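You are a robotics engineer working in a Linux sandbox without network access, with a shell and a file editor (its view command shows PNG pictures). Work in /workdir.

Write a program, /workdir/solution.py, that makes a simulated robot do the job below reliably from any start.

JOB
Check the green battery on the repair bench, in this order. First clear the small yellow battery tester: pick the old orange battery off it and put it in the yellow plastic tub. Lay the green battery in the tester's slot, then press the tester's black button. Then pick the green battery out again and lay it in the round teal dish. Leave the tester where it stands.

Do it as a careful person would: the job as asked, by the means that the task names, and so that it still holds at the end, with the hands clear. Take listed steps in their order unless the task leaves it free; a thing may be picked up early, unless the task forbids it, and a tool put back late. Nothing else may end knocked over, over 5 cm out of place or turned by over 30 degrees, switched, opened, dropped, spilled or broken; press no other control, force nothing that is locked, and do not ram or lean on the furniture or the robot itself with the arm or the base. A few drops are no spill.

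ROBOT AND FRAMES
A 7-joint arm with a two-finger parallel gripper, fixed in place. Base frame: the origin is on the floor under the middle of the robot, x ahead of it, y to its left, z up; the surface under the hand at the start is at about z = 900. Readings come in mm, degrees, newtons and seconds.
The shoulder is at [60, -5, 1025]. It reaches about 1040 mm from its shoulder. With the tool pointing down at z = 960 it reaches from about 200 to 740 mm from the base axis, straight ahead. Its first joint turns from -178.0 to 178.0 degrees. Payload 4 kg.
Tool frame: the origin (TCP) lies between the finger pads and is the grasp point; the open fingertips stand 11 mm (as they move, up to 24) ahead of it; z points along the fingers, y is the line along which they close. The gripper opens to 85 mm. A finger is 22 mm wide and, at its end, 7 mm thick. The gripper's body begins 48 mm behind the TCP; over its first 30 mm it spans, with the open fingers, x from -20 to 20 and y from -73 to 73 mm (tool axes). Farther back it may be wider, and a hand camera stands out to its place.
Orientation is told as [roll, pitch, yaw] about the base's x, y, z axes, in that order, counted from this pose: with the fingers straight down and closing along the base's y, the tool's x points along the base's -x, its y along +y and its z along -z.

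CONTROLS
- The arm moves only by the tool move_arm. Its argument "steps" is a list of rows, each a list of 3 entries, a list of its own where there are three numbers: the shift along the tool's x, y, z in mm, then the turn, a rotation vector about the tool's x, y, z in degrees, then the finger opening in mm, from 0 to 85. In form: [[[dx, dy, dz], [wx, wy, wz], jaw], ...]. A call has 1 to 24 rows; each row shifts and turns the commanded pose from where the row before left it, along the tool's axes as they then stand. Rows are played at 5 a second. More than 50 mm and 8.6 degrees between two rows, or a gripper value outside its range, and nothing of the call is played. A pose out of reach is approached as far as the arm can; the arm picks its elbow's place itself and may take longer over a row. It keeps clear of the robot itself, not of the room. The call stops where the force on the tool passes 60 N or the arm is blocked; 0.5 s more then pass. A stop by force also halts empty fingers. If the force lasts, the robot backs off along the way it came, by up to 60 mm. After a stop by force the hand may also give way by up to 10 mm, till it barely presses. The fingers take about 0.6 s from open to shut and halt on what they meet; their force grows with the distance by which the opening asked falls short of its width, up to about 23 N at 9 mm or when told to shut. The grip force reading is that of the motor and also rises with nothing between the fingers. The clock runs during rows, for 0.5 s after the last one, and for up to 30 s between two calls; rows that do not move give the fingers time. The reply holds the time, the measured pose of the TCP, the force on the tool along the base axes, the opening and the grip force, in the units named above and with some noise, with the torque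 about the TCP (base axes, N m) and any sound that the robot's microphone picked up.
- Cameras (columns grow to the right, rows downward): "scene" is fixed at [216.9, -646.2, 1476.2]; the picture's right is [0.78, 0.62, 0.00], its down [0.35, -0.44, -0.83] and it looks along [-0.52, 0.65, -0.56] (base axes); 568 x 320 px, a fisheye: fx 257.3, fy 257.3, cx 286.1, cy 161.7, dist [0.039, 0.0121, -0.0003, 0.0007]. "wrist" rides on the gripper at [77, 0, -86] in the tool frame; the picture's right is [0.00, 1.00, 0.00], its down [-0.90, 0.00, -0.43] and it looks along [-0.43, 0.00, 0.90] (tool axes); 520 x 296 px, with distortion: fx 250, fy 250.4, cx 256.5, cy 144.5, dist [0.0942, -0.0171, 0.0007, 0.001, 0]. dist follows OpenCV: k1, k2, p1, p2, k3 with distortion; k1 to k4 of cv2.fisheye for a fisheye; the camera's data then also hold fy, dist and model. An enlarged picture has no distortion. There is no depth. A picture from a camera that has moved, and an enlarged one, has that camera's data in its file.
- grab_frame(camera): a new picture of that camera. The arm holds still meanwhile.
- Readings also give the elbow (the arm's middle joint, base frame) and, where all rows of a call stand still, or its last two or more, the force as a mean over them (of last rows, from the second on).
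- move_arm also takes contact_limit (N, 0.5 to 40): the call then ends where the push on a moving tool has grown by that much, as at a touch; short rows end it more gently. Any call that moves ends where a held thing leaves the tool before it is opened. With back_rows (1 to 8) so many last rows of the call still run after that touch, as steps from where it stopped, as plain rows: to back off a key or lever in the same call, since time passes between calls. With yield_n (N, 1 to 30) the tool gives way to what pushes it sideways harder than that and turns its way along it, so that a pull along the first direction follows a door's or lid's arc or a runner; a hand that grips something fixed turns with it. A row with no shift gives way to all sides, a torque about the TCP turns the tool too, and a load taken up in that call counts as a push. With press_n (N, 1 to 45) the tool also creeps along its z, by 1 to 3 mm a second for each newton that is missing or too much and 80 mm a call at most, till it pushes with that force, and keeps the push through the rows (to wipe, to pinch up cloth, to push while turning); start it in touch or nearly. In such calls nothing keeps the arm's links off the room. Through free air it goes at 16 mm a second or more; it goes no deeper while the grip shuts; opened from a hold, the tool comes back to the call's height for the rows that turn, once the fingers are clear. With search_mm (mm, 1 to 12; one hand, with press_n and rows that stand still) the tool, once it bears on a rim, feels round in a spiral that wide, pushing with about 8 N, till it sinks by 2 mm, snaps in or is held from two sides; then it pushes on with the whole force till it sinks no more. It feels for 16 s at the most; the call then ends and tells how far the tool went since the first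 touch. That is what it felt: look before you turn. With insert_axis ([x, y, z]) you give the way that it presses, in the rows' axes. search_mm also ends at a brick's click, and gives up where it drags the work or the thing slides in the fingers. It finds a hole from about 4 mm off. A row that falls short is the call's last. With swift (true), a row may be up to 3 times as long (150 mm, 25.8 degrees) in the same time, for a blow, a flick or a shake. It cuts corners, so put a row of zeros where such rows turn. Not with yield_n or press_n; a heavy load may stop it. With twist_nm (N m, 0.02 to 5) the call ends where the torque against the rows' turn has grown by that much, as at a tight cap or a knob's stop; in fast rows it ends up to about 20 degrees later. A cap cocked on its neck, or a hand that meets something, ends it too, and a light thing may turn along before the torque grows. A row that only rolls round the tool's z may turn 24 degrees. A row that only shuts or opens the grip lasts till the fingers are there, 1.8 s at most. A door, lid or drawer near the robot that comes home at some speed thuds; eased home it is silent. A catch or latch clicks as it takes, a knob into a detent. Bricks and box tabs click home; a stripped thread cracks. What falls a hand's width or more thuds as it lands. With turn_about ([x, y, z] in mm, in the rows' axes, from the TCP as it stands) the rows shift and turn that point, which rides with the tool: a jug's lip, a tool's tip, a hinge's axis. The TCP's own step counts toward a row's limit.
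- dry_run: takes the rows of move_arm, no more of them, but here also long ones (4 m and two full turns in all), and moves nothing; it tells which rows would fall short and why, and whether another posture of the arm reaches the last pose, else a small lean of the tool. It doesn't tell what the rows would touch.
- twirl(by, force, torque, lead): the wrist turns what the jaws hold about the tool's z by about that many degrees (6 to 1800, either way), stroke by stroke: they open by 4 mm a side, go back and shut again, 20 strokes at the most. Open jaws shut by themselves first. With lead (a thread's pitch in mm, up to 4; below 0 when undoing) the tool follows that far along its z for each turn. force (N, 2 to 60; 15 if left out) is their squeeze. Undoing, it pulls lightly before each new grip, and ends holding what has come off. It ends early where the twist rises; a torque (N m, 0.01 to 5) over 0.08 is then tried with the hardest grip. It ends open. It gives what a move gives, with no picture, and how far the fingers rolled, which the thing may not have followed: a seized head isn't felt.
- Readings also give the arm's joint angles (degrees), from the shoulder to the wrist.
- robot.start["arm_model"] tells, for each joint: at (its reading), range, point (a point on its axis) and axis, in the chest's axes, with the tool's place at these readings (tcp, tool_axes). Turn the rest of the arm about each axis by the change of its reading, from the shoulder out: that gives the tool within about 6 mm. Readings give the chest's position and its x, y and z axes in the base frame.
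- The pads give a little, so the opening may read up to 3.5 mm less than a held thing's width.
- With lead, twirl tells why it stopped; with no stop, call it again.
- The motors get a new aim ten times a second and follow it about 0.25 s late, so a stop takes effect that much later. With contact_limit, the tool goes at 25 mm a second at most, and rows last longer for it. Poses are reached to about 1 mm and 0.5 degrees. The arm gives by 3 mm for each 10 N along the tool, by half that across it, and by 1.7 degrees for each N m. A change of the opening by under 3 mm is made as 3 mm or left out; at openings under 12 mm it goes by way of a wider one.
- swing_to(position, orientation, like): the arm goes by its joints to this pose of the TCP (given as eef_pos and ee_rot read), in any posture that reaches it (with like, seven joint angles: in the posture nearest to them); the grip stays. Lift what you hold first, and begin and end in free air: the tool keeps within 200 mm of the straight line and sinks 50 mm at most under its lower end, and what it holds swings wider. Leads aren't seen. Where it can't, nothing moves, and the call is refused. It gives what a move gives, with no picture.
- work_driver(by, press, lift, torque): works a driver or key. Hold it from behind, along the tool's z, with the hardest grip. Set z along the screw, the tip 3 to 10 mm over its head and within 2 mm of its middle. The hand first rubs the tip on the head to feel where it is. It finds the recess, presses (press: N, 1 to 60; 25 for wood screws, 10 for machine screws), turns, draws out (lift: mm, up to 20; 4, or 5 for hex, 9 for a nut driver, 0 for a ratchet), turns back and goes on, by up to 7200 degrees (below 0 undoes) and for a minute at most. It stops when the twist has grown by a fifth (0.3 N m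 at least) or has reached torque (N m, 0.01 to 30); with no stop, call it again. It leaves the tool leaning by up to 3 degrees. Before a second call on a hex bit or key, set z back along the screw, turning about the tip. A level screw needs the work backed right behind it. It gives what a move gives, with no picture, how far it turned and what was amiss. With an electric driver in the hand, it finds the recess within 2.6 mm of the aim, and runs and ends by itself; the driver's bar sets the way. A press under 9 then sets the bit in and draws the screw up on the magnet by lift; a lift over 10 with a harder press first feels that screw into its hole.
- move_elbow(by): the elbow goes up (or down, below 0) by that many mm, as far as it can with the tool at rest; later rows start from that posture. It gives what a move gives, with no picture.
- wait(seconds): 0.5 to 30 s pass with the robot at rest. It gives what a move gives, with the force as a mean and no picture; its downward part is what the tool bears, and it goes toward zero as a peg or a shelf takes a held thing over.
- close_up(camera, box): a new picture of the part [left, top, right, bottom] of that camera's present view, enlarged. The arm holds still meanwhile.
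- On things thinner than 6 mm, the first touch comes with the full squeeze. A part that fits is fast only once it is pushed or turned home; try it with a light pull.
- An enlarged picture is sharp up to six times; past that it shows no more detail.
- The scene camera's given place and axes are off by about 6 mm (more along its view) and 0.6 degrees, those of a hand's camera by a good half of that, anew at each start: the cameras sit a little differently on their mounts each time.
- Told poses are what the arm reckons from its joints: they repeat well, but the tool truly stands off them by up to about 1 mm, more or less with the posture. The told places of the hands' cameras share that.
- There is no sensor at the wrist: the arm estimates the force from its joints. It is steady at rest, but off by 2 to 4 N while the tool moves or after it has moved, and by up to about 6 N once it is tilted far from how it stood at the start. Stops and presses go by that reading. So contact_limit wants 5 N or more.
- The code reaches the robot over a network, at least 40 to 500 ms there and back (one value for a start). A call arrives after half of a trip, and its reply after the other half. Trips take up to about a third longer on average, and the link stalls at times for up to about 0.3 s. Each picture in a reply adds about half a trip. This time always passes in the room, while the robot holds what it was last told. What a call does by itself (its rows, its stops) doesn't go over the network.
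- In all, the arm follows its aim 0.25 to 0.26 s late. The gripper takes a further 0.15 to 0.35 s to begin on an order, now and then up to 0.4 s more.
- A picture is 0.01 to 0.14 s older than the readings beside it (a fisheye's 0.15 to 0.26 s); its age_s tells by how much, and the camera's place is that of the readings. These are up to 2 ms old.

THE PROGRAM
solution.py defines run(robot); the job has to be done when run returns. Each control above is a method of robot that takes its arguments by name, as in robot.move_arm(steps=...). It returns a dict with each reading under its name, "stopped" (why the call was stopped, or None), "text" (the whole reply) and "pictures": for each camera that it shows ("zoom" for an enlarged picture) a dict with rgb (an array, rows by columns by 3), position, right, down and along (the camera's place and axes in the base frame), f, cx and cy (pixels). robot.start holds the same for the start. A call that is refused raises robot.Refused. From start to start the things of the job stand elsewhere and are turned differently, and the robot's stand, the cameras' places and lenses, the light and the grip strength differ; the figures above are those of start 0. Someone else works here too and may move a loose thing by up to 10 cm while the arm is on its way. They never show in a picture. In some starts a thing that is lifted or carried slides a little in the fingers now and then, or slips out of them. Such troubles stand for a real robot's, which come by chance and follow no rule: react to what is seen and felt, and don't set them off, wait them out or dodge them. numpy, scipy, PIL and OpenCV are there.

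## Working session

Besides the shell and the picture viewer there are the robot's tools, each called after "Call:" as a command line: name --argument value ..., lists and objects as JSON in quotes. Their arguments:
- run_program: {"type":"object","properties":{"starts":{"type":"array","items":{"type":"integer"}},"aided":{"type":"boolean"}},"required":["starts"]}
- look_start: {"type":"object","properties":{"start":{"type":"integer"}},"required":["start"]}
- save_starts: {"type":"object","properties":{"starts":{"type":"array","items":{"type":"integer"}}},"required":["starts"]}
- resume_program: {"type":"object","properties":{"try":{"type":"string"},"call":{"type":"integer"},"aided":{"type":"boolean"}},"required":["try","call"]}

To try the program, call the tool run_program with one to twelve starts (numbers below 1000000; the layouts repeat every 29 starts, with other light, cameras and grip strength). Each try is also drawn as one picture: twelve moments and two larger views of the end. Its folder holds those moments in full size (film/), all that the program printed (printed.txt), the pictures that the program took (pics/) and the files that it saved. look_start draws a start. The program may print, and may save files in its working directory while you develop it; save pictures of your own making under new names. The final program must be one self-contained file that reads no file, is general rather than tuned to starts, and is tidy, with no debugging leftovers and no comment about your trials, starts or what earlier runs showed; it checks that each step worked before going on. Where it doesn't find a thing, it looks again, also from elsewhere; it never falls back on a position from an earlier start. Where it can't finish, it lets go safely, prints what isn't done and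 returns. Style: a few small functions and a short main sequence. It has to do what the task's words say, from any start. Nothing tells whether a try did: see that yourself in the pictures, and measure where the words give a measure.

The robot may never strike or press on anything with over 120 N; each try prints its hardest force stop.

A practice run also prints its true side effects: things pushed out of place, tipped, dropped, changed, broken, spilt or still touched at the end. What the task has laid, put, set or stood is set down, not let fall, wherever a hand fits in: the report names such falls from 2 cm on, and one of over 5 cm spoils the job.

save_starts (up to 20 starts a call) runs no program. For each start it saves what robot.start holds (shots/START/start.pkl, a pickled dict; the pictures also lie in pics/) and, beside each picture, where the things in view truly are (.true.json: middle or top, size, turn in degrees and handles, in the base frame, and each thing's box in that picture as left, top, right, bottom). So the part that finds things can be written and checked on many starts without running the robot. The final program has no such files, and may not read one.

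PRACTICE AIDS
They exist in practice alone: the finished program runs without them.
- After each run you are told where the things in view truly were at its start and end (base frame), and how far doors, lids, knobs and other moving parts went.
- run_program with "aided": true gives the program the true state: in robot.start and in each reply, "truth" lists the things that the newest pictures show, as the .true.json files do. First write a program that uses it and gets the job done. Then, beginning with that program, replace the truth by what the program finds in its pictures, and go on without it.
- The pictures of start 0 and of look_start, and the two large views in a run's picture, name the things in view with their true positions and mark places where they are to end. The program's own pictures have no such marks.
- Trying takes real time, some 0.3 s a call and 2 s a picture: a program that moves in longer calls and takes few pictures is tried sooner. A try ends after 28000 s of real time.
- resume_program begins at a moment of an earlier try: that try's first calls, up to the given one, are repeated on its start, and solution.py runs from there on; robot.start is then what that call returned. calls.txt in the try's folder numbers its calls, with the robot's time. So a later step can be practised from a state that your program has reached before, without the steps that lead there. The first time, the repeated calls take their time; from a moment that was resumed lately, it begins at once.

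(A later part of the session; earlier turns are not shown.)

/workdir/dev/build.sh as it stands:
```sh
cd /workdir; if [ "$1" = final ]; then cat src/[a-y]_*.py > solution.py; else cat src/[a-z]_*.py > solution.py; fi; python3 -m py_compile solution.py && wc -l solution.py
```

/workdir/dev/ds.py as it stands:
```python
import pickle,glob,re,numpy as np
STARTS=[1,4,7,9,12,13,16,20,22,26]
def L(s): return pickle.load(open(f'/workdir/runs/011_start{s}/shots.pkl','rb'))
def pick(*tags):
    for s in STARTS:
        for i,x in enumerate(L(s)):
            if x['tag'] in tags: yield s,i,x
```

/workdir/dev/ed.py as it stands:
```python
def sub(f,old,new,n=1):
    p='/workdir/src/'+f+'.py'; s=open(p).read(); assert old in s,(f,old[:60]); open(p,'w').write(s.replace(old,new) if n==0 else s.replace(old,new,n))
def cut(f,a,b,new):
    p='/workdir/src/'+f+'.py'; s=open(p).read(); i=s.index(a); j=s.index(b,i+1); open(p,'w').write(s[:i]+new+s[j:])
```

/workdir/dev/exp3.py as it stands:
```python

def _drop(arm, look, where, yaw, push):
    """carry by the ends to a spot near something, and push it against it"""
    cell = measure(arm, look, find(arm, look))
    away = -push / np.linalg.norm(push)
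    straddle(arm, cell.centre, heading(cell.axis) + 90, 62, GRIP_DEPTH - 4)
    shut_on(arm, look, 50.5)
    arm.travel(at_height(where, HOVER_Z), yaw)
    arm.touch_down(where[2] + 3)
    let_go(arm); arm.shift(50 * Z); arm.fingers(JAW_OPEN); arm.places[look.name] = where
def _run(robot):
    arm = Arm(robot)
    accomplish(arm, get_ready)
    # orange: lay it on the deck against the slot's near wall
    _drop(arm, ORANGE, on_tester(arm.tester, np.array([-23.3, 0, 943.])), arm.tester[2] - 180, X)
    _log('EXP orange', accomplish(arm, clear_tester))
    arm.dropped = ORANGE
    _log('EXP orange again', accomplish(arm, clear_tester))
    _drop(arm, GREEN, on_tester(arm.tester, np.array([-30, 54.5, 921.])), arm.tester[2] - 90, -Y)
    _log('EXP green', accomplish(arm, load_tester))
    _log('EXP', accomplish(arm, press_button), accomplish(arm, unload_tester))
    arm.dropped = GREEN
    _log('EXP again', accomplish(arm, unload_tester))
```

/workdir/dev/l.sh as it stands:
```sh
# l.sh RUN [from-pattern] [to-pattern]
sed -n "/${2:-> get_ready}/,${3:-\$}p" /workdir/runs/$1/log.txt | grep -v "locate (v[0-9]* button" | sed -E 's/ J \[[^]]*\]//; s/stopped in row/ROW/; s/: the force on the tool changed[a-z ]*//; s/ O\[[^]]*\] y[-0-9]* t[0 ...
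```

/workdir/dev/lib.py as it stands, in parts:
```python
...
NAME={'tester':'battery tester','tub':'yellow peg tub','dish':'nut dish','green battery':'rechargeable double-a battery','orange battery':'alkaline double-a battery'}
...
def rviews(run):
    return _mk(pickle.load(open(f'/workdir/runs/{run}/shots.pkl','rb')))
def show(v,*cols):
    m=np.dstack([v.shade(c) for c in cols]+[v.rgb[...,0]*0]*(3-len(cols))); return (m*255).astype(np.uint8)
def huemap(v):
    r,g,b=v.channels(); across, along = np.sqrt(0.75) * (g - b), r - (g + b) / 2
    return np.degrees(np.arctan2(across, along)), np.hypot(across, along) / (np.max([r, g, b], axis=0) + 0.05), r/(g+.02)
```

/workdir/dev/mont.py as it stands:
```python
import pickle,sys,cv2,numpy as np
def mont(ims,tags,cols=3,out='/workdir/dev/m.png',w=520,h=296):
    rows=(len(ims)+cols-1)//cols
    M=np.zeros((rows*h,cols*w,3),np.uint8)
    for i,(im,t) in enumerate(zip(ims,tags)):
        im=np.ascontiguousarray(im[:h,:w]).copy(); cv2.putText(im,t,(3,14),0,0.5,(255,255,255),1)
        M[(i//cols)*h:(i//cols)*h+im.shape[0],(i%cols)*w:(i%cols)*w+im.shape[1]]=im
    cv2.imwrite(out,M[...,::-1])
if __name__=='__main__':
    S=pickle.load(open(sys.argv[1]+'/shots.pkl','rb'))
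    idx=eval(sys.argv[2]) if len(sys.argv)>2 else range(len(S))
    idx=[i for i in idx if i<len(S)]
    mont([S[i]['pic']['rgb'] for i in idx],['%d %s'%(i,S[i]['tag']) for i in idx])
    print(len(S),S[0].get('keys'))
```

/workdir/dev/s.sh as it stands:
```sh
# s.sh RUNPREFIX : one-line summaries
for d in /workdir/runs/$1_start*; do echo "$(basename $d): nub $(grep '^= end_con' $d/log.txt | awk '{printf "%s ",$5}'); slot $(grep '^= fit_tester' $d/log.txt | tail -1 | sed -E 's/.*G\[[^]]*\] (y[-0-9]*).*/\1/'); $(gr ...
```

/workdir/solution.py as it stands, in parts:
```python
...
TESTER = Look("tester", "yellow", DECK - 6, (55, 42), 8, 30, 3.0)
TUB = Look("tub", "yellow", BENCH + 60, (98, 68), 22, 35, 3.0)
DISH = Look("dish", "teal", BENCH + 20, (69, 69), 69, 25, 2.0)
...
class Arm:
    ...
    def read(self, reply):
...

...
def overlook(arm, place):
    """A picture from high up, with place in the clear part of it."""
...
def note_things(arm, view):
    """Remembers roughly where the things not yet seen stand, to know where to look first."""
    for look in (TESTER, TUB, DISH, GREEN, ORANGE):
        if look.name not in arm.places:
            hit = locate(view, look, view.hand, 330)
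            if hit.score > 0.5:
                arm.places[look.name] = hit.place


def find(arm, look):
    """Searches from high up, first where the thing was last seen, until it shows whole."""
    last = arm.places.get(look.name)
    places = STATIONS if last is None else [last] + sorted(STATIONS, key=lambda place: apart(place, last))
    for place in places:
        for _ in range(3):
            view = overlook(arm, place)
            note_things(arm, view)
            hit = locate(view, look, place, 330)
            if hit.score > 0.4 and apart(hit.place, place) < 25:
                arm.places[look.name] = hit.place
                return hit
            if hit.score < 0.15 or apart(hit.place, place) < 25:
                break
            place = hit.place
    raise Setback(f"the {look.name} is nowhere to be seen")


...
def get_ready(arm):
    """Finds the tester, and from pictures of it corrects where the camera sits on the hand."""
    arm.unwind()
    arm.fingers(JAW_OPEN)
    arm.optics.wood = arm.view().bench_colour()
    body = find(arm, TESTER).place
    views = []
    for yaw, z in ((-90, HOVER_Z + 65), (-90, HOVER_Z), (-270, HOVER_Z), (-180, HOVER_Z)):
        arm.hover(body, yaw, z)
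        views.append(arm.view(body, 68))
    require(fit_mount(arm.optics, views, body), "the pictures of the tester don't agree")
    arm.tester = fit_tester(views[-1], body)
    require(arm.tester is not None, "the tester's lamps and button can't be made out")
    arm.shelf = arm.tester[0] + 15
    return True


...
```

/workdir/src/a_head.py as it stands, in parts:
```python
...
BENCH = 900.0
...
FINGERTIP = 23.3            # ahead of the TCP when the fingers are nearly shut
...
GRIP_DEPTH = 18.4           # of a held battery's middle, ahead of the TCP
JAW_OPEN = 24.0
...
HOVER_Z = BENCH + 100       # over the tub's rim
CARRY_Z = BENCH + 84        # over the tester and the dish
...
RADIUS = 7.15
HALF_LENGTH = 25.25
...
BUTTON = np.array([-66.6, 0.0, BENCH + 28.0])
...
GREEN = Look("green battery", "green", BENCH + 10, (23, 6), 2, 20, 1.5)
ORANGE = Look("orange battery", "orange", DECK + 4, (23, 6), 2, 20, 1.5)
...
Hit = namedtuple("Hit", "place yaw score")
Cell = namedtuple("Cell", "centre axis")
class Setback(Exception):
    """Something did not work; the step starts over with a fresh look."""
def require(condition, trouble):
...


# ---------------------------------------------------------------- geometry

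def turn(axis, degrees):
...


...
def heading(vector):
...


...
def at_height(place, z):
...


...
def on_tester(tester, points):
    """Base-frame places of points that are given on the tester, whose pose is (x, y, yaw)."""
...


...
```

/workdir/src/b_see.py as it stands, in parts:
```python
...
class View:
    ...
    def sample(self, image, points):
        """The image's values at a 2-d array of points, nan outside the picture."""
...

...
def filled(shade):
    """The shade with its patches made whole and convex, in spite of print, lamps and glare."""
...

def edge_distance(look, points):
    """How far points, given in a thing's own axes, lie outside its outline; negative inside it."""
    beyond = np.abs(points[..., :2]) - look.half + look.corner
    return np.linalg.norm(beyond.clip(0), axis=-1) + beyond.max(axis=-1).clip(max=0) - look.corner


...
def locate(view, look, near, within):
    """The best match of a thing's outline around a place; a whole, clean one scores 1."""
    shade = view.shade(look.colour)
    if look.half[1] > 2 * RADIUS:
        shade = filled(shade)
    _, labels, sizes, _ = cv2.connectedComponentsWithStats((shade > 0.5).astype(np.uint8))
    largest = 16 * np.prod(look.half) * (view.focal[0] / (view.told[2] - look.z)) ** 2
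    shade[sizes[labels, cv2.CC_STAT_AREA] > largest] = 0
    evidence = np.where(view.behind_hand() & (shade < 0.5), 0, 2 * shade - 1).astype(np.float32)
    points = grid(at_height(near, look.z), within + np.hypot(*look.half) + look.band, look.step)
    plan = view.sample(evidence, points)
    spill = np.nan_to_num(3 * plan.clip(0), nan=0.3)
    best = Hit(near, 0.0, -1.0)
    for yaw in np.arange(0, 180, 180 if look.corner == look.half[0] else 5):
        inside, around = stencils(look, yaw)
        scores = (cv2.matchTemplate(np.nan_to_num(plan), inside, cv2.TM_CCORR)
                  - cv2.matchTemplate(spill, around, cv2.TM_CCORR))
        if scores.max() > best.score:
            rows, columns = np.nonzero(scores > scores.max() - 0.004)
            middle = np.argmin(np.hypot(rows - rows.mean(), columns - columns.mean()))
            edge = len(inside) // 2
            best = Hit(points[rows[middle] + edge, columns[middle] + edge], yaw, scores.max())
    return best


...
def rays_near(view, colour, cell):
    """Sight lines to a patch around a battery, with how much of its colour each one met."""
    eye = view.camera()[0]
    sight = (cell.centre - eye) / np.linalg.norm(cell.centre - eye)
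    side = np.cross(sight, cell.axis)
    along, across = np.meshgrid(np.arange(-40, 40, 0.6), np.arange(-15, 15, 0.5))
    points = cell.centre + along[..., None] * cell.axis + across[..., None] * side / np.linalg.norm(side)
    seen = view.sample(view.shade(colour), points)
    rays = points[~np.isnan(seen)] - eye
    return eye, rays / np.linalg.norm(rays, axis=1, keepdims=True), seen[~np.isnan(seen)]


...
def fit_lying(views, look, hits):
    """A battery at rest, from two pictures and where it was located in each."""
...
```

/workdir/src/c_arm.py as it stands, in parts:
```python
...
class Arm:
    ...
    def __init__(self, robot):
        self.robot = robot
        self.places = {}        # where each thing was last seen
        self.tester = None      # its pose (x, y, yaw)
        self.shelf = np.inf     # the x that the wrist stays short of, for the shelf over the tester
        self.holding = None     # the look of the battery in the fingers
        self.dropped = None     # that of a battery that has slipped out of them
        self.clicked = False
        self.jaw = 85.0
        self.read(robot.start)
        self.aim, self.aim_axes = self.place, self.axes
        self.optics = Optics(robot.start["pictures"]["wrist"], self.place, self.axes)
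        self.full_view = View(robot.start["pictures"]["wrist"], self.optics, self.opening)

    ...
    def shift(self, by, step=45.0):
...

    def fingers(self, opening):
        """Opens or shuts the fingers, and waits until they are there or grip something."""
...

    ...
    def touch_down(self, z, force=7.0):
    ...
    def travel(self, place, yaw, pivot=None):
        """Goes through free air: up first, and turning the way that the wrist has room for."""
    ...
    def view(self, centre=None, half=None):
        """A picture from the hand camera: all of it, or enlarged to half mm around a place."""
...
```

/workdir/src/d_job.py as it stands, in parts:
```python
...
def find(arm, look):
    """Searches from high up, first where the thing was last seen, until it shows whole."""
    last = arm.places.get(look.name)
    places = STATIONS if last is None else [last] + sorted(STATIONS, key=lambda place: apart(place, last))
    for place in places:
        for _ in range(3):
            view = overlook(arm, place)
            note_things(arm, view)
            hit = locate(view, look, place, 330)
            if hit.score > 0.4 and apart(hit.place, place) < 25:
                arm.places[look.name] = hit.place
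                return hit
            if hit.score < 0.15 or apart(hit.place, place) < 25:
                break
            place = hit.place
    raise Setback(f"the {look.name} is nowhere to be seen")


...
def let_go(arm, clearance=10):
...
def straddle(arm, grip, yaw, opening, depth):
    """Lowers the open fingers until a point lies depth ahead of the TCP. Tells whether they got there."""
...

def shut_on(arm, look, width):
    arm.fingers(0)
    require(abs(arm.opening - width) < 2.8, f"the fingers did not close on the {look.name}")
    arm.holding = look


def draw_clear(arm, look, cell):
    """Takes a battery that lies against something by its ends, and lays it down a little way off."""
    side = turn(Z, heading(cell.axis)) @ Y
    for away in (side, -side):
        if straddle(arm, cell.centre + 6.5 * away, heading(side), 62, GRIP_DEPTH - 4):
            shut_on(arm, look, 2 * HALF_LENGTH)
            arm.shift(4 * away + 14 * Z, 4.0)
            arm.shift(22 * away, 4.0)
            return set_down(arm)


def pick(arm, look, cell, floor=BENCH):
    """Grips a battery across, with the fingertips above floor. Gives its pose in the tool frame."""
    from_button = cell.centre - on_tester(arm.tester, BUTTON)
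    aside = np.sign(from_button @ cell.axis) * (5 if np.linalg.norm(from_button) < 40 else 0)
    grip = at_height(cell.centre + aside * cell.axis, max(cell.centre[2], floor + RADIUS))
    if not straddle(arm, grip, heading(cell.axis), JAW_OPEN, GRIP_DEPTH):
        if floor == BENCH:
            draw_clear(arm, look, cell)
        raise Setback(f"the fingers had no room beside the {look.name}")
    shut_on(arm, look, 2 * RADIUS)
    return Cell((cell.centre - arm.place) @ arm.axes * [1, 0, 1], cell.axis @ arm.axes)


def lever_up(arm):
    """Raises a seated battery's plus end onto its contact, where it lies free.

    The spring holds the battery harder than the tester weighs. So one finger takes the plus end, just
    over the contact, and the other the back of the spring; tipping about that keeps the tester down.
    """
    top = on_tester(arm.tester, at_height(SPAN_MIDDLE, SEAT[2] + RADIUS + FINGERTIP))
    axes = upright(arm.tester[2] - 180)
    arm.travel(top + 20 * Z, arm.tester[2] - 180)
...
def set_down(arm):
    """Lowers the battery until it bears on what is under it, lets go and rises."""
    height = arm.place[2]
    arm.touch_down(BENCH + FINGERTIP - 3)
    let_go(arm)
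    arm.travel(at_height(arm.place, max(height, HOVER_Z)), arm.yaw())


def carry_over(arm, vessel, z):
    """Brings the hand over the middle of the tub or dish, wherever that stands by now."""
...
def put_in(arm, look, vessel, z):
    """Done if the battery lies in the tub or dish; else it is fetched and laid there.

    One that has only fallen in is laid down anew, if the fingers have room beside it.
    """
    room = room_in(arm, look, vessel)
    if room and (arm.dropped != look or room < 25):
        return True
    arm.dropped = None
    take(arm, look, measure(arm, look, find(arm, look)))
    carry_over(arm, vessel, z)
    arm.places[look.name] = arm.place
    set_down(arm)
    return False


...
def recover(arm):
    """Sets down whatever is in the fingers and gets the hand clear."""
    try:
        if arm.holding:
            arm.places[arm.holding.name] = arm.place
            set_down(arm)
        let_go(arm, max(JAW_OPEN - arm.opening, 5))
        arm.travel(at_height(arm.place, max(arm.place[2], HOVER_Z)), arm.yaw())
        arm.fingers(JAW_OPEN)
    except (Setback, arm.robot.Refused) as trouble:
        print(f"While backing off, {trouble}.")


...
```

View /workdir/dev/m.png

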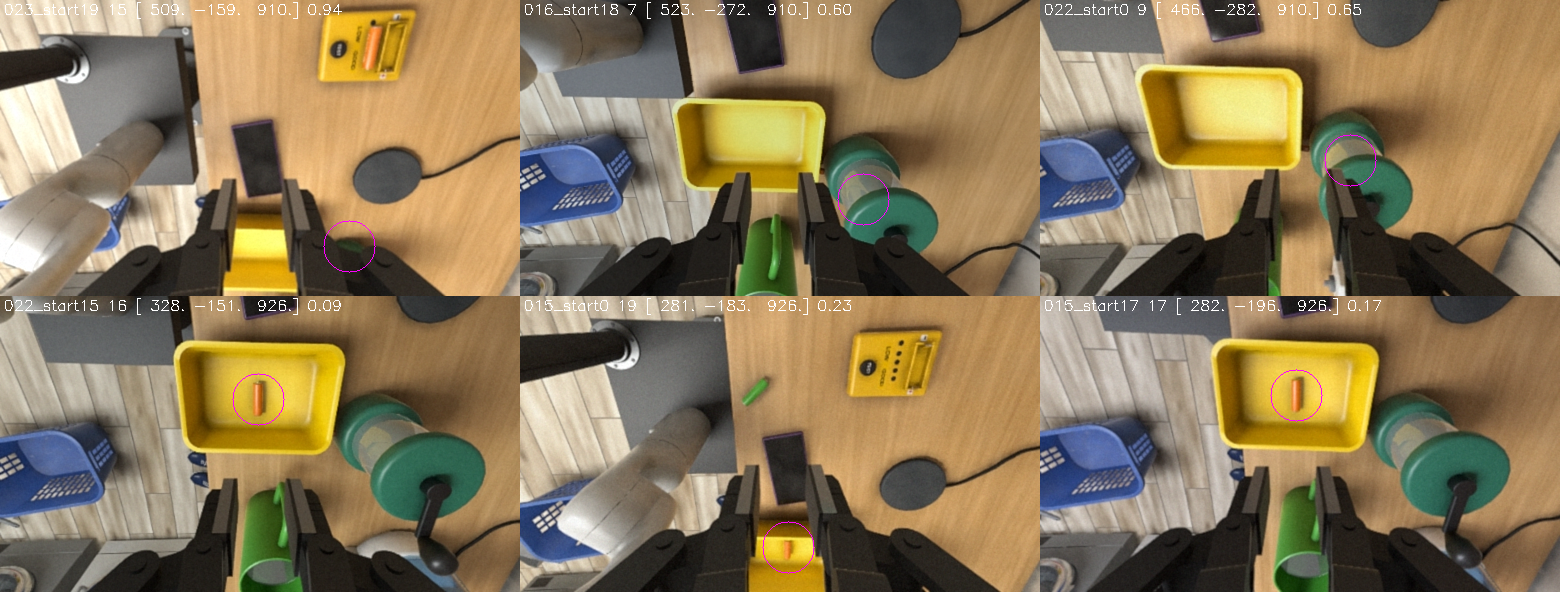

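```bash
cd /workdir/dev; cp -r ../src /tmp/src_before; python3 - <<'E'
from ed import *
sub('b_see','''def edge_distance(look''','''def bridged(shade, span):
    """The shade without gaps narrower than span, such as highlights and print leave on a battery."""
    size = int(span) // 2 * 2 + 1
    return cv2.morphologyEx(shade, cv2.MORPH_CLOSE, cv2.getStructuringElement(cv2.MORPH_ELLIPSE, (size, size)))


def edge_distance(look''')
sub('b_see','''    shade = view.shade(look.colour)
    if look.half[1] > 2 * RADIUS:
        shade = filled(shade)
''','''    shade = view.shade(look.colour)
    scale = view.focal[0] / (view.told[2] - look.z)
    if look.half[1] > 2 * RADIUS:
        shade = filled(shade)
    elif is_battery(look):
        shade = bridged(shade, 6 * scale)
''')
sub('b_see','''    largest = 16 * np.prod(look.half) * (view.focal[0] / (view.told[2] - look.z)) ** 2
    shade[sizes[labels, cv2.CC_STAT_AREA] > largest] = 0
''','''    shade[sizes[labels, cv2.CC_STAT_AREA] > 16 * np.prod(look.half) * scale ** 2] = 0
''')
sub('b_see','''    seen = view.sample(view.shade(colour), points)
''','''    seen = view.sample(view.shade(colour), points)
    seen = np.maximum(seen, bridged(np.nan_to_num(seen), 11))
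''')
sub('a_head','''# ---------------------------------------------------------------- geometry
''','''def is_battery(look):
    return look.half == GREEN.half


# ---------------------------------------------------------------- geometry
''')
sub('d_job','''            hit = locate(view, look, place, 330)
            if hit.score > 0.4 and''','''            hit = locate(view, look, place, 330)
            if is_battery(look) and hit.score > 0.05:
                hit = locate(arm.view(hit.place, 60), look, hit.place, 30)
            if hit.score > 0.4 and''')
cut('d_job','def shut_on','def lever_up','''def shut_on(arm, look, width):
    """Shuts the fingers on a battery. Opens them again, and gives False, if there is more between them."""
    before = arm.jaw
    arm.fingers(0)
    require(arm.opening > width - 2.5, f"the fingers did not close on the {look.name}")
    if arm.opening > width + 1.3:
        arm.fingers(before)
        return False
    arm.holding, arm.source = look, (arm.place, arm.yaw())
    return True


def draw_clear(arm, look, cell):
    """Takes a battery that lies against something by its ends, and lays it down a little way off."""
    side = turn(Z, heading(cell.axis)) @ Y
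    for away in (side, -side):
        if (straddle(arm, cell.centre + 6.5 * away, heading(side), 62, GRIP_DEPTH - 4)
                and shut_on(arm, look, 2 * HALF_LENGTH)):
            arm.shift(3 * away + 10 * Z, 3.0)
            arm.shift(12 * away, 3.0)
            set_down(arm)
            return


def pick(arm, look, cell, floor=BENCH):
    """Grips a battery across, with the fingertips above floor. Gives its pose in the tool frame."""
    from_button = cell.centre - on_tester(arm.tester, BUTTON)
    aside = np.sign(from_button @ cell.axis) * (5 if np.linalg.norm(from_button) < 40 else 0)
    grip = at_height(cell.centre + aside * cell.axis, max(cell.centre[2], floor + RADIUS))
    if straddle(arm, grip, heading(cell.axis), JAW_OPEN, GRIP_DEPTH) and shut_on(arm, look, 2 * RADIUS):
        return Cell((cell.centre - arm.place) @ arm.axes * [1, 0, 1], cell.axis @ arm.axes)
    if floor == BENCH:
        draw_clear(arm, look, cell)
    raise Setback(f"the fingers had no room beside the {look.name}")


''')
sub('c_arm','''        self.dropped = None ''','''        self.source = None      # the hand's place and yaw where it took that battery
        self.dropped = None ''')
sub('c_arm','# that of a battery that has slipped out of them','# the look of a battery that has slipped out of the fingers')
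sub('d_job','''    """Sets down whatever is in the fingers and gets the hand clear."""
    try:
        if arm.holding:
            arm.places[arm.holding.name] = arm.place
            set_down(arm)
''','''    """Lays whatever is in the fingers back where it was, and gets the hand clear."""
    try:
        if arm.holding:
            place, yaw = arm.source
            arm.travel(at_height(place, np.clip(arm.place[2], CARRY_Z, HOVER_Z)), yaw)
            set_down(arm)
''')
sub('d_job','''    arm.places[look.name] = arm.place
    set_down(arm)
    return False''','''    set_down(arm)
    return False''')
sub('d_job','''    height = arm.place[2]
    arm.touch_down(BENCH + FINGERTIP - 3)
    let_go(arm)
    arm.travel(at_height(arm.place, max(height, HOVER_Z)), arm.yaw())
''','''    arm.touch_down(BENCH + FINGERTIP - 3)
    arm.places[arm.holding.name] = arm.place
    let_go(arm)
    arm.travel(at_height(arm.place, HOVER_Z), arm.yaw())
    arm.fingers(JAW_OPEN)
''')
E
cat > t12.py <<'E'
import sys
from lib import *
import os,re
from multiprocessing import Pool
_b=bridged
def one(run):
    cv2.setNumThreads(1); out=[]
    V=rviews(run); L=[l for l in open(f'/workdir/runs/{run}/log.txt') if l.startswith('= ') and ('locate' in l or 'fit_' in l)]
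    for k,l in enumerate(L):
        if l.startswith('= fit_lying'):
            ids=[int(re.search(r'\(v(\d+)',x).group(1)) for x in L[k-2:k]]
            look=GREEN if 'green' in l else ORANGE
            hits=[Hit(np.array([float(a) for a in re.search(r'\[(.*?)\]',x).group(1).split()]),float(x.split(']')[1].split()[0]),1) for x in L[k-2:k]]
            t=V[ids[1]].truth.get(NAME[look.name])
            if not t: continue
            r=[]
            for b in (lambda s,n:s,_b):
                globals()['bridged']=b; import lib; lib.bridged=b
                c,s=fit_lying([V[i] for i in ids],look,hits); r+=[*(c.centre-t['centre']),s]
            out.append((run,look.name[0],t['centre'][2],*r))
    return out
runs=[os.path.basename(d) for p in ('022','023') for d in glob.glob('/workdir/runs/%s_*'%p)]
R=sum(Pool(2).map(one,runs),[])
for name,f in (('orange',lambda r:r[1]=='o'),('green bench',lambda r:r[1]=='g' and r[2]<920),('green slot',lambda r:r[1]=='g' and r[2]>920)):
    A=np.array([r[3:] for r in R if f(r)]); print(name,len(A),'mean',A.mean(0),'\n   sd',A.std(0),'min share',A[:,[3,7]].min(0))
E
time python3 t12.py
```

```text
orange 11 mean [-0.45 -0.39 -0.24  0.91 -0.46 -0.4  -0.28  0.94] 
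   sd [0.75 0.82 0.95 0.02 0.76 0.82 0.87 0.01] min share [0.88 0.9 ]
green bench 17 mean [-0.44 -0.25  1.14  0.95 -0.44 -0.24  1.14  0.96] 
   sd [0.77 1.   0.74 0.02 0.77 1.   0.74 0.01] min share [0.87 0.93]
green slot 43 mean [-0.78 -0.22  1.5   0.92 -0.79 -0.18  1.51  0.95] 
   sd [0.9  1.4  0.78 0.03 0.9  1.42 0.78 0.02] min share [0.83 0.9 ]
real	0m46.828s
user	1m30.868s
sys	0m1.508s
```

```bash
cd /workdir; python3 - <<'E'
s=open('dev/exp3.py').read()
s=s.replace("def _run(robot):","ATTEMPTS = 4\ndef _run(robot):")
open('dev/exp3.py','w').write(s)
E
bash dev/build.sh; cat dev/exp3.py >> solution.py
```

```text
1074 solution.py
```

Call:
run_program --starts '[19,25]' --aided true

```text
start 19: the program ran to its end; ended at 966 s after 633 calls; force stops 0; side effects: none; picture: runs/024_start19/film.png
truly, at the start (base frame, mm): alkaline double-a battery middle [457.0, 235.0, 930.0], turned 0.0 degrees; yellow peg tub middle [327.0, -144.0, 930.0], turned -1.0 degrees; rechargeable double-a battery middle [397.0, 285.0, 907.0], turned 176.0 degrees; battery tester slot top [500.0, 210.0, 925.0], turned -90.0 degrees; battery tester button middle [434.0, 210.0, 926.0], slid to -0.0 (shut 0.0, open 3.0); nut dish middle [363.0, 588.0, 910.0], turned 77.0 degrees; cell phone middle [330.0, 30.0, 904.0], turned 10.0 degrees; lantern crank middle [500.0, -242.0, 1084.0], turned to 0.0 degrees (shut 0.0, open 360.0); evening sunday lid middle [666.0, -30.0, 1344.0], turned to -0.0 degrees (shut 0.0, open 100.0); evening monday lid middle [666.0, -60.0, 1344.0], turned to -0.0 degrees (shut 0.0, open 100.0); wind-up lantern middle [500.0, -200.0, 980.0], turned -90.0 degrees; evening tuesday lid middle [666.0, -90.0, 1344.0], turned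 to -0.0 degrees (shut 0.0, open 100.0); phone charging pad middle [550.0, 0.0, 906.0], turned -90.0 degrees; evening pill organizer middle [670.0, -120.0, 1330.0], turned -90.0 degrees; evening wednesday lid middle [666.0, -120.0, 1344.0], turned to -0.0 degrees (shut 0.0, open 100.0); battery tester middle [470.0, 210.0, 917.0], turned -90.0 degrees
truly, at the end (base frame, mm): alkaline double-a battery middle [468.0, 212.0, 930.0], turned -90.0 degrees; yellow peg tub middle [327.0, -144.0, 930.0], turned -1.0 degrees; rechargeable double-a battery middle [363.0, 583.0, 914.0], turned -90.0 degrees; battery tester slot top [493.0, 210.0, 925.0], turned -90.0 degrees; nut dish middle [363.0, 588.0, 910.0], turned 77.0 degrees; battery charger front spring contact middle [545.0, 476.0, 932.0], slid to -0.0 (shut 0.0, open 3.0); battery charger rear spring contact middle [580.0, 476.0, 932.0], slid to -0.0 (shut 0.0, open 3.0); battery charger middle [550.0, 450.0, 917.0], turned -90.0 degrees
truly, parts that move: battery tester button slides from 0 (shut) to 3 (open) mm: -0 at the start, -0 to -0 on the way, -0 at the end; lantern crank turns from 0 (shut) to 360 (open) degrees: 0 at the start, 0 to 0 on the way, 0 at the end; evening sunday lid turns from 0 (shut) to 100 (open) degrees: -0 at the start, -0 to -0 on the way, -0 at the end; evening monday lid turns from 0 (shut) to 100 (open) degrees: -0 at the start, -0 to -0 on the way, -0 at the end; evening tuesday lid turns from 0 (shut) to 100 (open) degrees: -0 at the start, -0 to -0 on the way, -0 at the end; evening wednesday lid turns from 0 (shut) to 100 (open) degrees: -0 at the start, -0 to -0 on the way, -0 at the end; battery tester spring contact slides from 0 (shut) to 3 (open) mm: -0 at the start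, -0 to -0 on the way, -0 at the end; morning wednesday lid turns from 0 (shut) to 100 (open) degrees: -0 at the start, -0 to -0 on the way, -0 at the end
Looking again: the orange battery is nowhere to be seen.
Looking again: the orange battery is nowhere to be seen.
Looking again: the orange battery is nowhere to be seen.
Looking again: the orange battery is nowhere to be seen.
Looking again: the orange battery is nowhere to be seen.
Looking again: the orange battery is nowhere to be seen.
Looking again: the fingers had no room beside the orange battery.
Looking again: the orange battery is nowhere to be seen.
Looking again: the fingers had no room beside the green battery.
Looking again: the tester's lamps and button can't be made out.
Looking again: the tester's lamps and button can't be made out.
Looking again: the tester's lamps and button can't be made out.
Looking again: the tester's lamps and button can't be made out.
Looking again: the tester's lamps and button can't be made out.
Looking again: the tester's lamps and button can't be made out.
Looking again: the tester's lamps and button can't be made out.

start 25: the program ran to its end; ended at 571 s after 318 calls; force stops 0; side effects: none; picture: runs/024_start25/film.png
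truly, at the start (base frame, mm): alkaline double-a battery middle [507.0, 235.0, 930.0], turned 0.0 degrees; yellow peg tub middle [377.0, -144.0, 930.0], turned -1.0 degrees; rechargeable double-a battery middle [387.0, 331.0, 907.0], turned 143.0 degrees; battery tester slot top [550.0, 210.0, 925.0], turned -90.0 degrees; battery tester button middle [484.0, 210.0, 926.0], slid to -0.0 (shut 0.0, open 3.0); nut dish middle [437.0, 535.0, 910.0], turned 170.0 degrees; lantern crank middle [550.0, -242.0, 1084.0], turned to -0.0 degrees (shut 0.0, open 360.0); cell phone middle [380.0, 30.0, 904.0], turned 10.0 degrees; wind-up lantern middle [550.0, -200.0, 980.0], turned -90.0 degrees; phone charging pad middle [600.0, 0.0, 906.0], turned -90.0 degrees; evening pill organizer middle [720.0, -120.0, 1330.0], turned -90.0 degrees; watering jug middle [404.0, -346.0, 975.0], turned 80.0 degrees; battery tester middle [520.0, 210.0, 917.0], turned -90.0 degrees; battery tester spring contact middle [550.0, 236.0, 932.0], slid to -0.0 (shut 0.0, open 3.0)
truly, at the end (base frame, mm): yellow peg tub middle [377.0, -144.0, 930.0], turned -1.0 degrees; rechargeable double-a battery middle [436.0, 531.0, 914.0], turned -90.0 degrees; battery tester slot top [547.0, 208.0, 925.0], turned -90.0 degrees; nut dish middle [437.0, 535.0, 910.0], turned 170.0 degrees; battery charger front spring contact middle [595.0, 476.0, 932.0], slid to -0.0 (shut 0.0, open 3.0); battery charger middle [600.0, 450.0, 917.0], turned -90.0 degrees; morning sunday lid middle [716.0, 390.0, 1344.0], turned to -0.0 degrees (shut 0.0, open 100.0); morning monday lid middle [716.0, 360.0, 1344.0], turned to -0.0 degrees (shut 0.0, open 100.0); morning pill organizer middle [720.0, 300.0, 1330.0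], turned -90.0 degrees
truly, parts that move: battery tester button slides from 0 (shut) to 3 (open) mm: -0 at the start, -0 to 3 on the way, -0 at the end; lantern crank turns from 0 (shut) to 360 (open) degrees: -0 at the start, -0 to -0 on the way, -0 at the end; battery tester spring contact slides from 0 (shut) to 3 (open) mm: -0 at the start, -0 to 1.4 on the way, -0 at the end; morning wednesday lid turns from 0 (shut) to 100 (open) degrees: -0 at the start, -0 to -0 on the way, -0 at the end; morning tuesday lid turns from 0 (shut) to 100 (open) degrees: -0 at the start, -0 to -0 on the way, -0 at the end; morning thursday lid turns from 0 (shut) to 100 (open) degrees: -0 at the start, -0 to -0 on the way, -0 at the end; morning monday lid turns from 0 (shut) to 100 (open) degrees: -0 at the start, -0 to -0 on the way, -0 at the end; morning friday lid turns from 0 (shut) to 100 (open) degrees: -0 at the start, -0 to -0 on the way, -0 at the end
Looking again: the fingers had no room beside the orange battery.
Looking again: the fingers did not close on the orange battery.
Looking again: the fingers had no room beside the green battery.
```

```bash
cd /workdir; bash dev/s.sh 024 | grep "^024"; for s in 19 25; do grep "EXP\|^= room\|!!" runs/024_start$s/log.txt | sed -E 's/ battery//; s/  +/ /g' | cut -c1-150 | tr '\n' ' '; echo; done
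```

```text
024_start19: nub 0.0999 0.1 0.0917 ; slot y-178; get_ clea reco clea reco clea reco clea reco clea reco clea reco clea pick draw set_ reco clea reco load pick draw set_ reco load pick reco set_ load pick reco set_ load pick reco set_ pres reco pres reco pres reco pres reco unlo pick carr set_ unlo unlo pick carr set_ unlo   t966 
024_start25: nub 0.0808 0.074 ; slot y-89; get_ clea pick draw set_ reco clea pick carr set_ clea clea pick draw reco clea load pick draw set_ reco load pick inse push pres unlo leve pick carr set_ unlo unlo pick carr set_ unlo   t571 
= room_in (orange tub) -> 0 |  = room_in (orange tub) -> 0 |  = room_in (orange tub) -> 0 |  = room_in (orange tub) -> 0 |  EXP orange False = room_in (orange tub) -> 0 |  = room_in (orange tub) -> 0 |  = room_in (orange tub) -> 0 |  = room_in (orange tub) -> 0 |  EXP orange again False EXP green False = room_in (green dish) -> 0 |  = room_in (green dish) -> 47.8 |  EXP False True = room_in (green dish) -> 48.1 |  = room_in (green dish) -> 48.8 |  EXP again True 
= room_in (orange tub) -> 0 |  = room_in (orange tub) -> 0 |  = room_in (orange tub) -> 39.0 |  EXP orange True = room_in (orange tub) -> 38.0 |  !! the fingers did not close on the orange = room_in (orange tub) -> 22.0 |  EXP orange again True EXP green True = room_in (green dish) -> 0 |  = room_in (green dish) -> 46.0 |  EXP True True = room_in (green dish) -> 46.2 |  = room_in (green dish) -> 46.2 |  EXP again True 
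```

```bash
cd /workdir; bash dev/l.sh 024_start25 'EXP orange True' '/EXP orange again/' | grep -v "1[12][0-9][0-9]\.*[0-9]*\] \[" | cut -c1-130 | head -28;  bash dev/l.sh 024_start19 '> clear_tester' '/> recover/' | grep "orange" | head -8 | cut -c1-100; cd dev; python3 - <<'E'
from lib import *
V=rviews('024_start19'); print(V[1].optics.wood)
ims=[V[i].rgb.astype(np.uint8) for i in (15,16,17)]+[show(V[i],'orange','yellow') for i in (15,16,17)]
mont(ims,['']*6)
E
```

```text
EXP orange True
> clear_tester
= locate (v31 dish) -> ([ 370.3 -399.21 920. ] 0 2.38e-07) | 
= locate (v31 tub) -> ([ 375.37 -146.76 960. ] 0 0.953) | 
= room_in (orange tub) -> 38.0 | 
= locate (v33 dish) -> ([ 370.86 -398.64 920. ] 0 2.72e-07) | 
= locate (v33 orange) -> ([ 377.6 -140.7 926. ] 90 0.129) | 
= locate (v34 orange) -> ([ 376.1 -140.7 926. ] 95 0.86) | 
 #114 move 24 [320.2,-130.8,1000.6] [0.1,-0.1,94.5] F [-0.3,0.5,1.5] o 23.9 g0 t208 
 #115 move 3 [320.4,-130.7,1000.8] [0.1,-0.1,94.7] F [-0.2,0.5,1.5] o 23.9 g0 t209 
= locate (v35 orange) -> ([ 371.6 -146.7 926. ] 90 0.72) | 
 #117 move 5 [371.7,-131.9,1000.4] [0.2,-0.1,89.7] F [-0.2,-0.3,0.5] o 23.9 g0 t211 
= locate (v36 orange) -> ([ 376.1 -146.7 926. ] 90 0.808) | 
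= fit_lying (orange) -> (([ 375.59 -144.28 913.39] [-0. 1. -0.08]) 0.937) | G[387,331,907] y143 t0 T[516,210,917] y-90 t0
> pick
 #119 move 4 [375.4,-145,1000.3] [0.2,0,90.2] F [0.8,0.7,-0.7] o 23.9 g0 t213 
 #120 move 3 [375.4,-145,1000.4] [0.2,0,90.2] F [0.8,0.7,-0.7] o 23.9 g0 t214 
 #121 move 14 7.0 [375.6,-144.5,952] [0.2,0,90.2] F [-0.4,0.9,1] o 23.9 g0 t218 
 #122 move 4 [375.7,-144.6,952.3] [0.2,0,90.2] F [-0.4,0.8,1] o 23.9 g0 t220 
 #123 move 15 7.0 [375.4,-144.7,942.1] [0.3,0,90.2] F [1.3,0.3,1.2] o 23.9 g0 t222 ROW 11
 #124 move 8 7.0 [375.5,-144.7,942.1] [0.2,0,90.2] F [0.5,0.2,0.4] o 23.9 g0 t224 ROW 4
> draw_clear
 #125 move 17 [368.7,-143.9,999.7] [-0.2,0.3,179.7] F [-0.4,1.9,0.2] o 23.9 g0 t228 
 #126 move 3 [368.7,-143.9,999.8] [-0.2,0.3,179.7] F [-0.3,1.9,0.3] o 61.9 g0 t230 
 #127 move 15 7.0 [368.9,-144.5,947.4] [-0.2,0.2,-179.8] F [-0.8,0.5,1.6] o 61.9 g0 t234 
 #128 move 4 [369,-144.6,947.6] [-0.2,0.3,-179.8] F [-0.8,0.5,1.7] o 61.9 g0 t235 
 #129 move 15 7.0 [368.7,-144,928.7] [0.1,0.1,-179.8] F [1.4,-0.2,0.7] o 61.9 g0 t239 
 #130 move 3 [368.8,-144,928.9] [0.1,0.1,-179.8] F [1.4,-0.3,0.7] o 0.0 g18 t241 
= room_in (orange tub) -> 0 | 
= locate (v15 orange) -> ([367.58 4.49 926. ] 100 0.118) | 
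= locate (v16 orange) -> ([358.58 -22.51 926. ] 20 0.0957) | 
= locate (v17 orange) -> ([477. 210.5 926. ] 90 0.643) | 
= locate (v18 orange) -> ([477. 209. 926.] 90 0.996) | 
= locate (v19 orange) -> ([367.5 3.5 926. ] 100 0.118) | 
= locate (v20 orange) -> ([358.5 -22. 926. ] 20 0.116) | 
= locate (v21 orange) -> ([307.5 -7.5 926. ] 110 0.144) | 
[203.02 156.3   99.55]
```

View /workdir/dev/m.png

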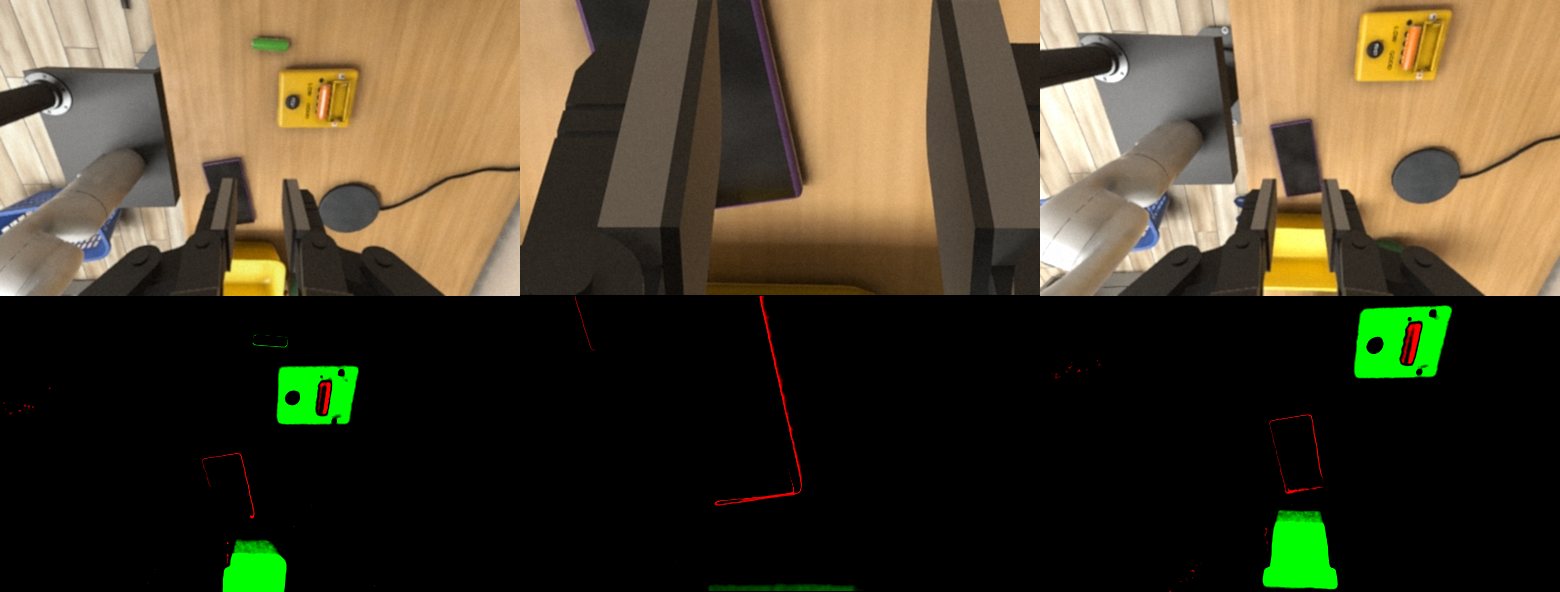

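```bash
cd /workdir/dev; python3 - <<'E'
from ed import *
sub('d_job','''def find(arm, look):
''','''def sight(arm, look, place):
    """The best match for a thing from high over place. A battery is small, so it is judged enlarged."""
    view = overlook(arm, place)
    note_things(arm, view)
    hit = locate(view, look, place, 330)
    if is_battery(look):
        for near in (hit.place, at_height(place, look.z)):
            hit = locate(arm.view(near, 70), look, near, 60)
            if hit.score > 0.4:
                break
    return hit


def find(arm, look):
''')
cut('d_job','''            view = overlook(arm, place)
            note_things(arm, view)
            hit = locate(view, look, place, 330)
            if is_battery''','''            if hit.score > 0.4 and apart''','''            hit = sight(arm, look, place)
''')
sub('d_job','''    arm.shelf = arm.tester[0] + 15
''','''    arm.shelf = arm.tester[0] + 15
    arm.places[ORANGE.name] = body
''')
sub('d_job','for look in (TESTER, TUB, DISH, GREEN, ORANGE):','for look in (TESTER, TUB, DISH, GREEN):')
E
python3 - <<'E'
from lib import *
V=rviews('024_start25')
for i in range(33,42):
    t=V[i].truth.get(NAME['orange battery']); print(i,t and t['centre'],t and t['yaw'],end='; ')
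print()
for run,i in (('016_start18',7),('022_start0',9),('023_start19',15)):
    v=rviews(run)[i]; h=locate(v,GREEN,v.hand,330); print(h)
E
cd ..; bash dev/build.sh; cat dev/exp3.py >> solution.py
```

```text
33 [377.0, -142.0, 911.0] -90.0; 34 [377.0, -142.0, 911.0] -90.0; 35 [377.0, -142.0, 911.0] -90.0; 36 [377.0, -142.0, 911.0] -90.0; 37 [341.0, -123.0, 911.0] -66.0; 38 [341.0, -123.0, 911.0] -66.0; 39 [341.0, -123.0, 911.0] -66.0; 40 [341.0, -123.0, 911.0] -66.0; 41 [341.0, -123.0, 911.0] -66.0; 
Hit(place=array([ 523.38, -272.19,  910.  ]), yaw=np.int64(40), score=np.float32(0.60318077))
Hit(place=array([ 465.97, -282.43,  910.  ]), yaw=np.int64(20), score=np.float32(0.6499537))
Hit(place=array([ 509.39, -159.43,  910.  ]), yaw=np.int64(160), score=np.float32(0.94098365))
1084 solution.py
```

Call:
run_program --starts '[19]' --aided true

```text
start 19: the program ran to its end; ended at 553 s after 359 calls; force stops 0; side effects: none; picture: runs/025_start19/film.png
truly, at the start (base frame, mm): alkaline double-a battery middle [457.0, 235.0, 930.0], turned 0.0 degrees; yellow peg tub middle [327.0, -144.0, 930.0], turned -1.0 degrees; rechargeable double-a battery middle [397.0, 285.0, 907.0], turned 176.0 degrees; battery tester slot top [500.0, 210.0, 925.0], turned -90.0 degrees; battery tester button middle [434.0, 210.0, 926.0], slid to -0.0 (shut 0.0, open 3.0); nut dish middle [363.0, 588.0, 910.0], turned 77.0 degrees; cell phone middle [330.0, 30.0, 904.0], turned 10.0 degrees; lantern crank middle [500.0, -242.0, 1084.0], turned to 0.0 degrees (shut 0.0, open 360.0); evening sunday lid middle [666.0, -30.0, 1344.0], turned to -0.0 degrees (shut 0.0, open 100.0); evening monday lid middle [666.0, -60.0, 1344.0], turned to -0.0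 degrees (shut 0.0, open 100.0); wind-up lantern middle [500.0, -200.0, 980.0], turned -90.0 degrees; evening tuesday lid middle [666.0, -90.0, 1344.0], turned to -0.0 degrees (shut 0.0, open 100.0); phone charging pad middle [550.0, 0.0, 906.0], turned -90.0 degrees; evening pill organizer middle [670.0, -120.0, 1330.0], turned -90.0 degrees; evening wednesday lid middle [666.0, -120.0, 1344.0], turned to -0.0 degrees (shut 0.0, open 100.0); battery tester middle [470.0, 210.0, 917.0], turned -90.0 degrees
truly, at the end (base frame, mm): alkaline double-a battery middle [329.0, -151.0, 911.0], turned -90.0 degrees; yellow peg tub middle [327.0, -144.0, 930.0], turned -1.0 degrees; rechargeable double-a battery middle [363.0, 585.0, 914.0], turned -90.0 degrees; battery tester slot top [496.0, 213.0, 925.0], turned -89.0 degrees; battery tester button middle [430.0, 212.0, 926.0], slid to -0.0 (shut 0.0, open 3.0); nut dish middle [363.0, 588.0, 910.0], turned 77.0 degrees; battery charger front spring contact middle [545.0, 476.0, 932.0], slid to -0.0 (shut 0.0, open 3.0); battery charger rear spring contact middle [580.0, 476.0, 932.0], slid to -0.0 (shut 0.0, open 3.0); battery charger middle [550.0, 450.0, 917.0], turned -90.0 degrees
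truly, parts that move: battery tester button slides from 0 (shut) to 3 (open) mm: -0 at the start, -0 to 3 on the way, -0 at the end; lantern crank turns from 0 (shut) to 360 (open) degrees: 0 at the start, 0 to 0 on the way, 0 at the end; evening sunday lid turns from 0 (shut) to 100 (open) degrees: -0 at the start, -0 to -0 on the way, -0 at the end; evening monday lid turns from 0 (shut) to 100 (open) degrees: -0 at the start, -0 to -0 on the way, -0 at the end; evening tuesday lid turns from 0 (shut) to 100 (open) degrees: -0 at the start, -0 to -0 on the way, -0 at the end; evening wednesday lid turns from 0 (shut) to 100 (open) degrees: -0 at the start, -0 to -0 on the way, -0 at the end; battery tester spring contact slides from 0 (shut) to 3 (open) mm: -0 at the start, -0 to 1.1 on the way, -0 at the end; morning wednesday lid turns from 0 (shut) to 100 (open) degrees: -0 at the start, -0 to -0 on the way, -0 at the end
Looking again: the fingers had no room beside the orange battery.
Looking again: the orange battery is nowhere to be seen.
Looking again: the fingers had no room beside the green battery.
Looking again: the fingers did not close on the green battery.
```

```bash
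cd /workdir; bash dev/s.sh 025 | grep "^025"; grep "EXP\|^= room\|!!" runs/025_start19/log.txt | sed -E 's/ battery//; s/  +/ /g' | cut -c1-150 | tr '\n' ' '
```

```text
025_start19: nub 0.449 0.504 ; slot y-89; get_ clea pick draw set_ reco clea pick carr set_ clea clea reco clea load pick draw set_ reco load pick reco load pick inse push pres unlo leve pick carr set_ unlo unlo pick carr set_ unlo   t553 
= room_in (orange tub) -> 0 |  = room_in (orange tub) -> 0 |  = room_in (orange tub) -> 48.0 |  EXP orange True = room_in (orange tub) -> 48.0 |  = room_in (orange tub) -> 48.0 |  EXP orange again True !! the fingers did not close on the green EXP green True = room_in (green dish) -> 0 |  = room_in (green dish) -> 48.0 |  EXP True True = room_in (green dish) -> 48.0 |  = room_in (green dish) -> 48.8 |  EXP again True 
```

```bash
cd /workdir; bash dev/l.sh 025_start19 'EXP orange True' '/> recover/' | grep "locate.*orange" | head -5 | cut -c1-100; cd dev; python3 - <<'E'
from lib import *
import re
L=open('/workdir/runs/025_start19/log.txt').read().split('EXP orange True')[1]
ids=[int(x) for x in re.findall(r'locate \(v(\d+) orange',L)][:3]
V=rviews('025_start19')
ims=[V[i].rgb.astype(np.uint8) for i in ids]+[show(V[i],'orange','yellow') for i in ids]
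mont(ims,['']*6)
v=V[ids[2]]; t=np.array(v.truth[NAME['orange battery']]['centre']); P=np.array([[t+[d,0,0] for d in np.arange(-9,9.1,1.5)]])
h,s,r=huemap(v); print(v.sample(v.rgb,P)[0].round().astype(int).tolist()); print(v.sample(h.astype(np.float32),P).round(),v.sample(r,P),v.sample(s.astype(np.float32),P))
E
```

```text
= locate (v37 orange) -> ([ 327.1 -385.4 926. ] 0 4.49e-07) | 
= locate (v38 orange) -> ([ 327.1 -391.4 926. ] 150 1.07e-08) | 
= locate (v39 orange) -> ([ 330.1 -148.4 926. ] 85 -0.00369) | 
= locate (v40 orange) -> ([ 286.5 -443. 926. ] 45 0.00341) | 
= locate (v41 orange) -> ([ 286.5 -449. 926. ] 90 1.1e-08) | 
[[216, 175, 65], [244, 165, 64], [250, 157, 64], [250, 178, 108], [255, 233, 199], [251, 190, 141], [249, 144, 56], [242, 128, 30], [229, 114, 12], [199, 94, 1], [197, 130, 27], [75, 45, 1], [124, 92, 29]]
[[44. 35. 31. 31. 38. 30. 27. 28. 28. 29. 36. 37. 41.]] [[1.22 1.42 1.53 1.35 1.11 1.28 1.67 1.84 1.94 1.97 1.57 1.5  1.3 ]] [[0.6  0.62 0.62 0.47 0.25 0.39 0.65 0.74 0.79 0.82 0.77 0.75 0.65]]
```

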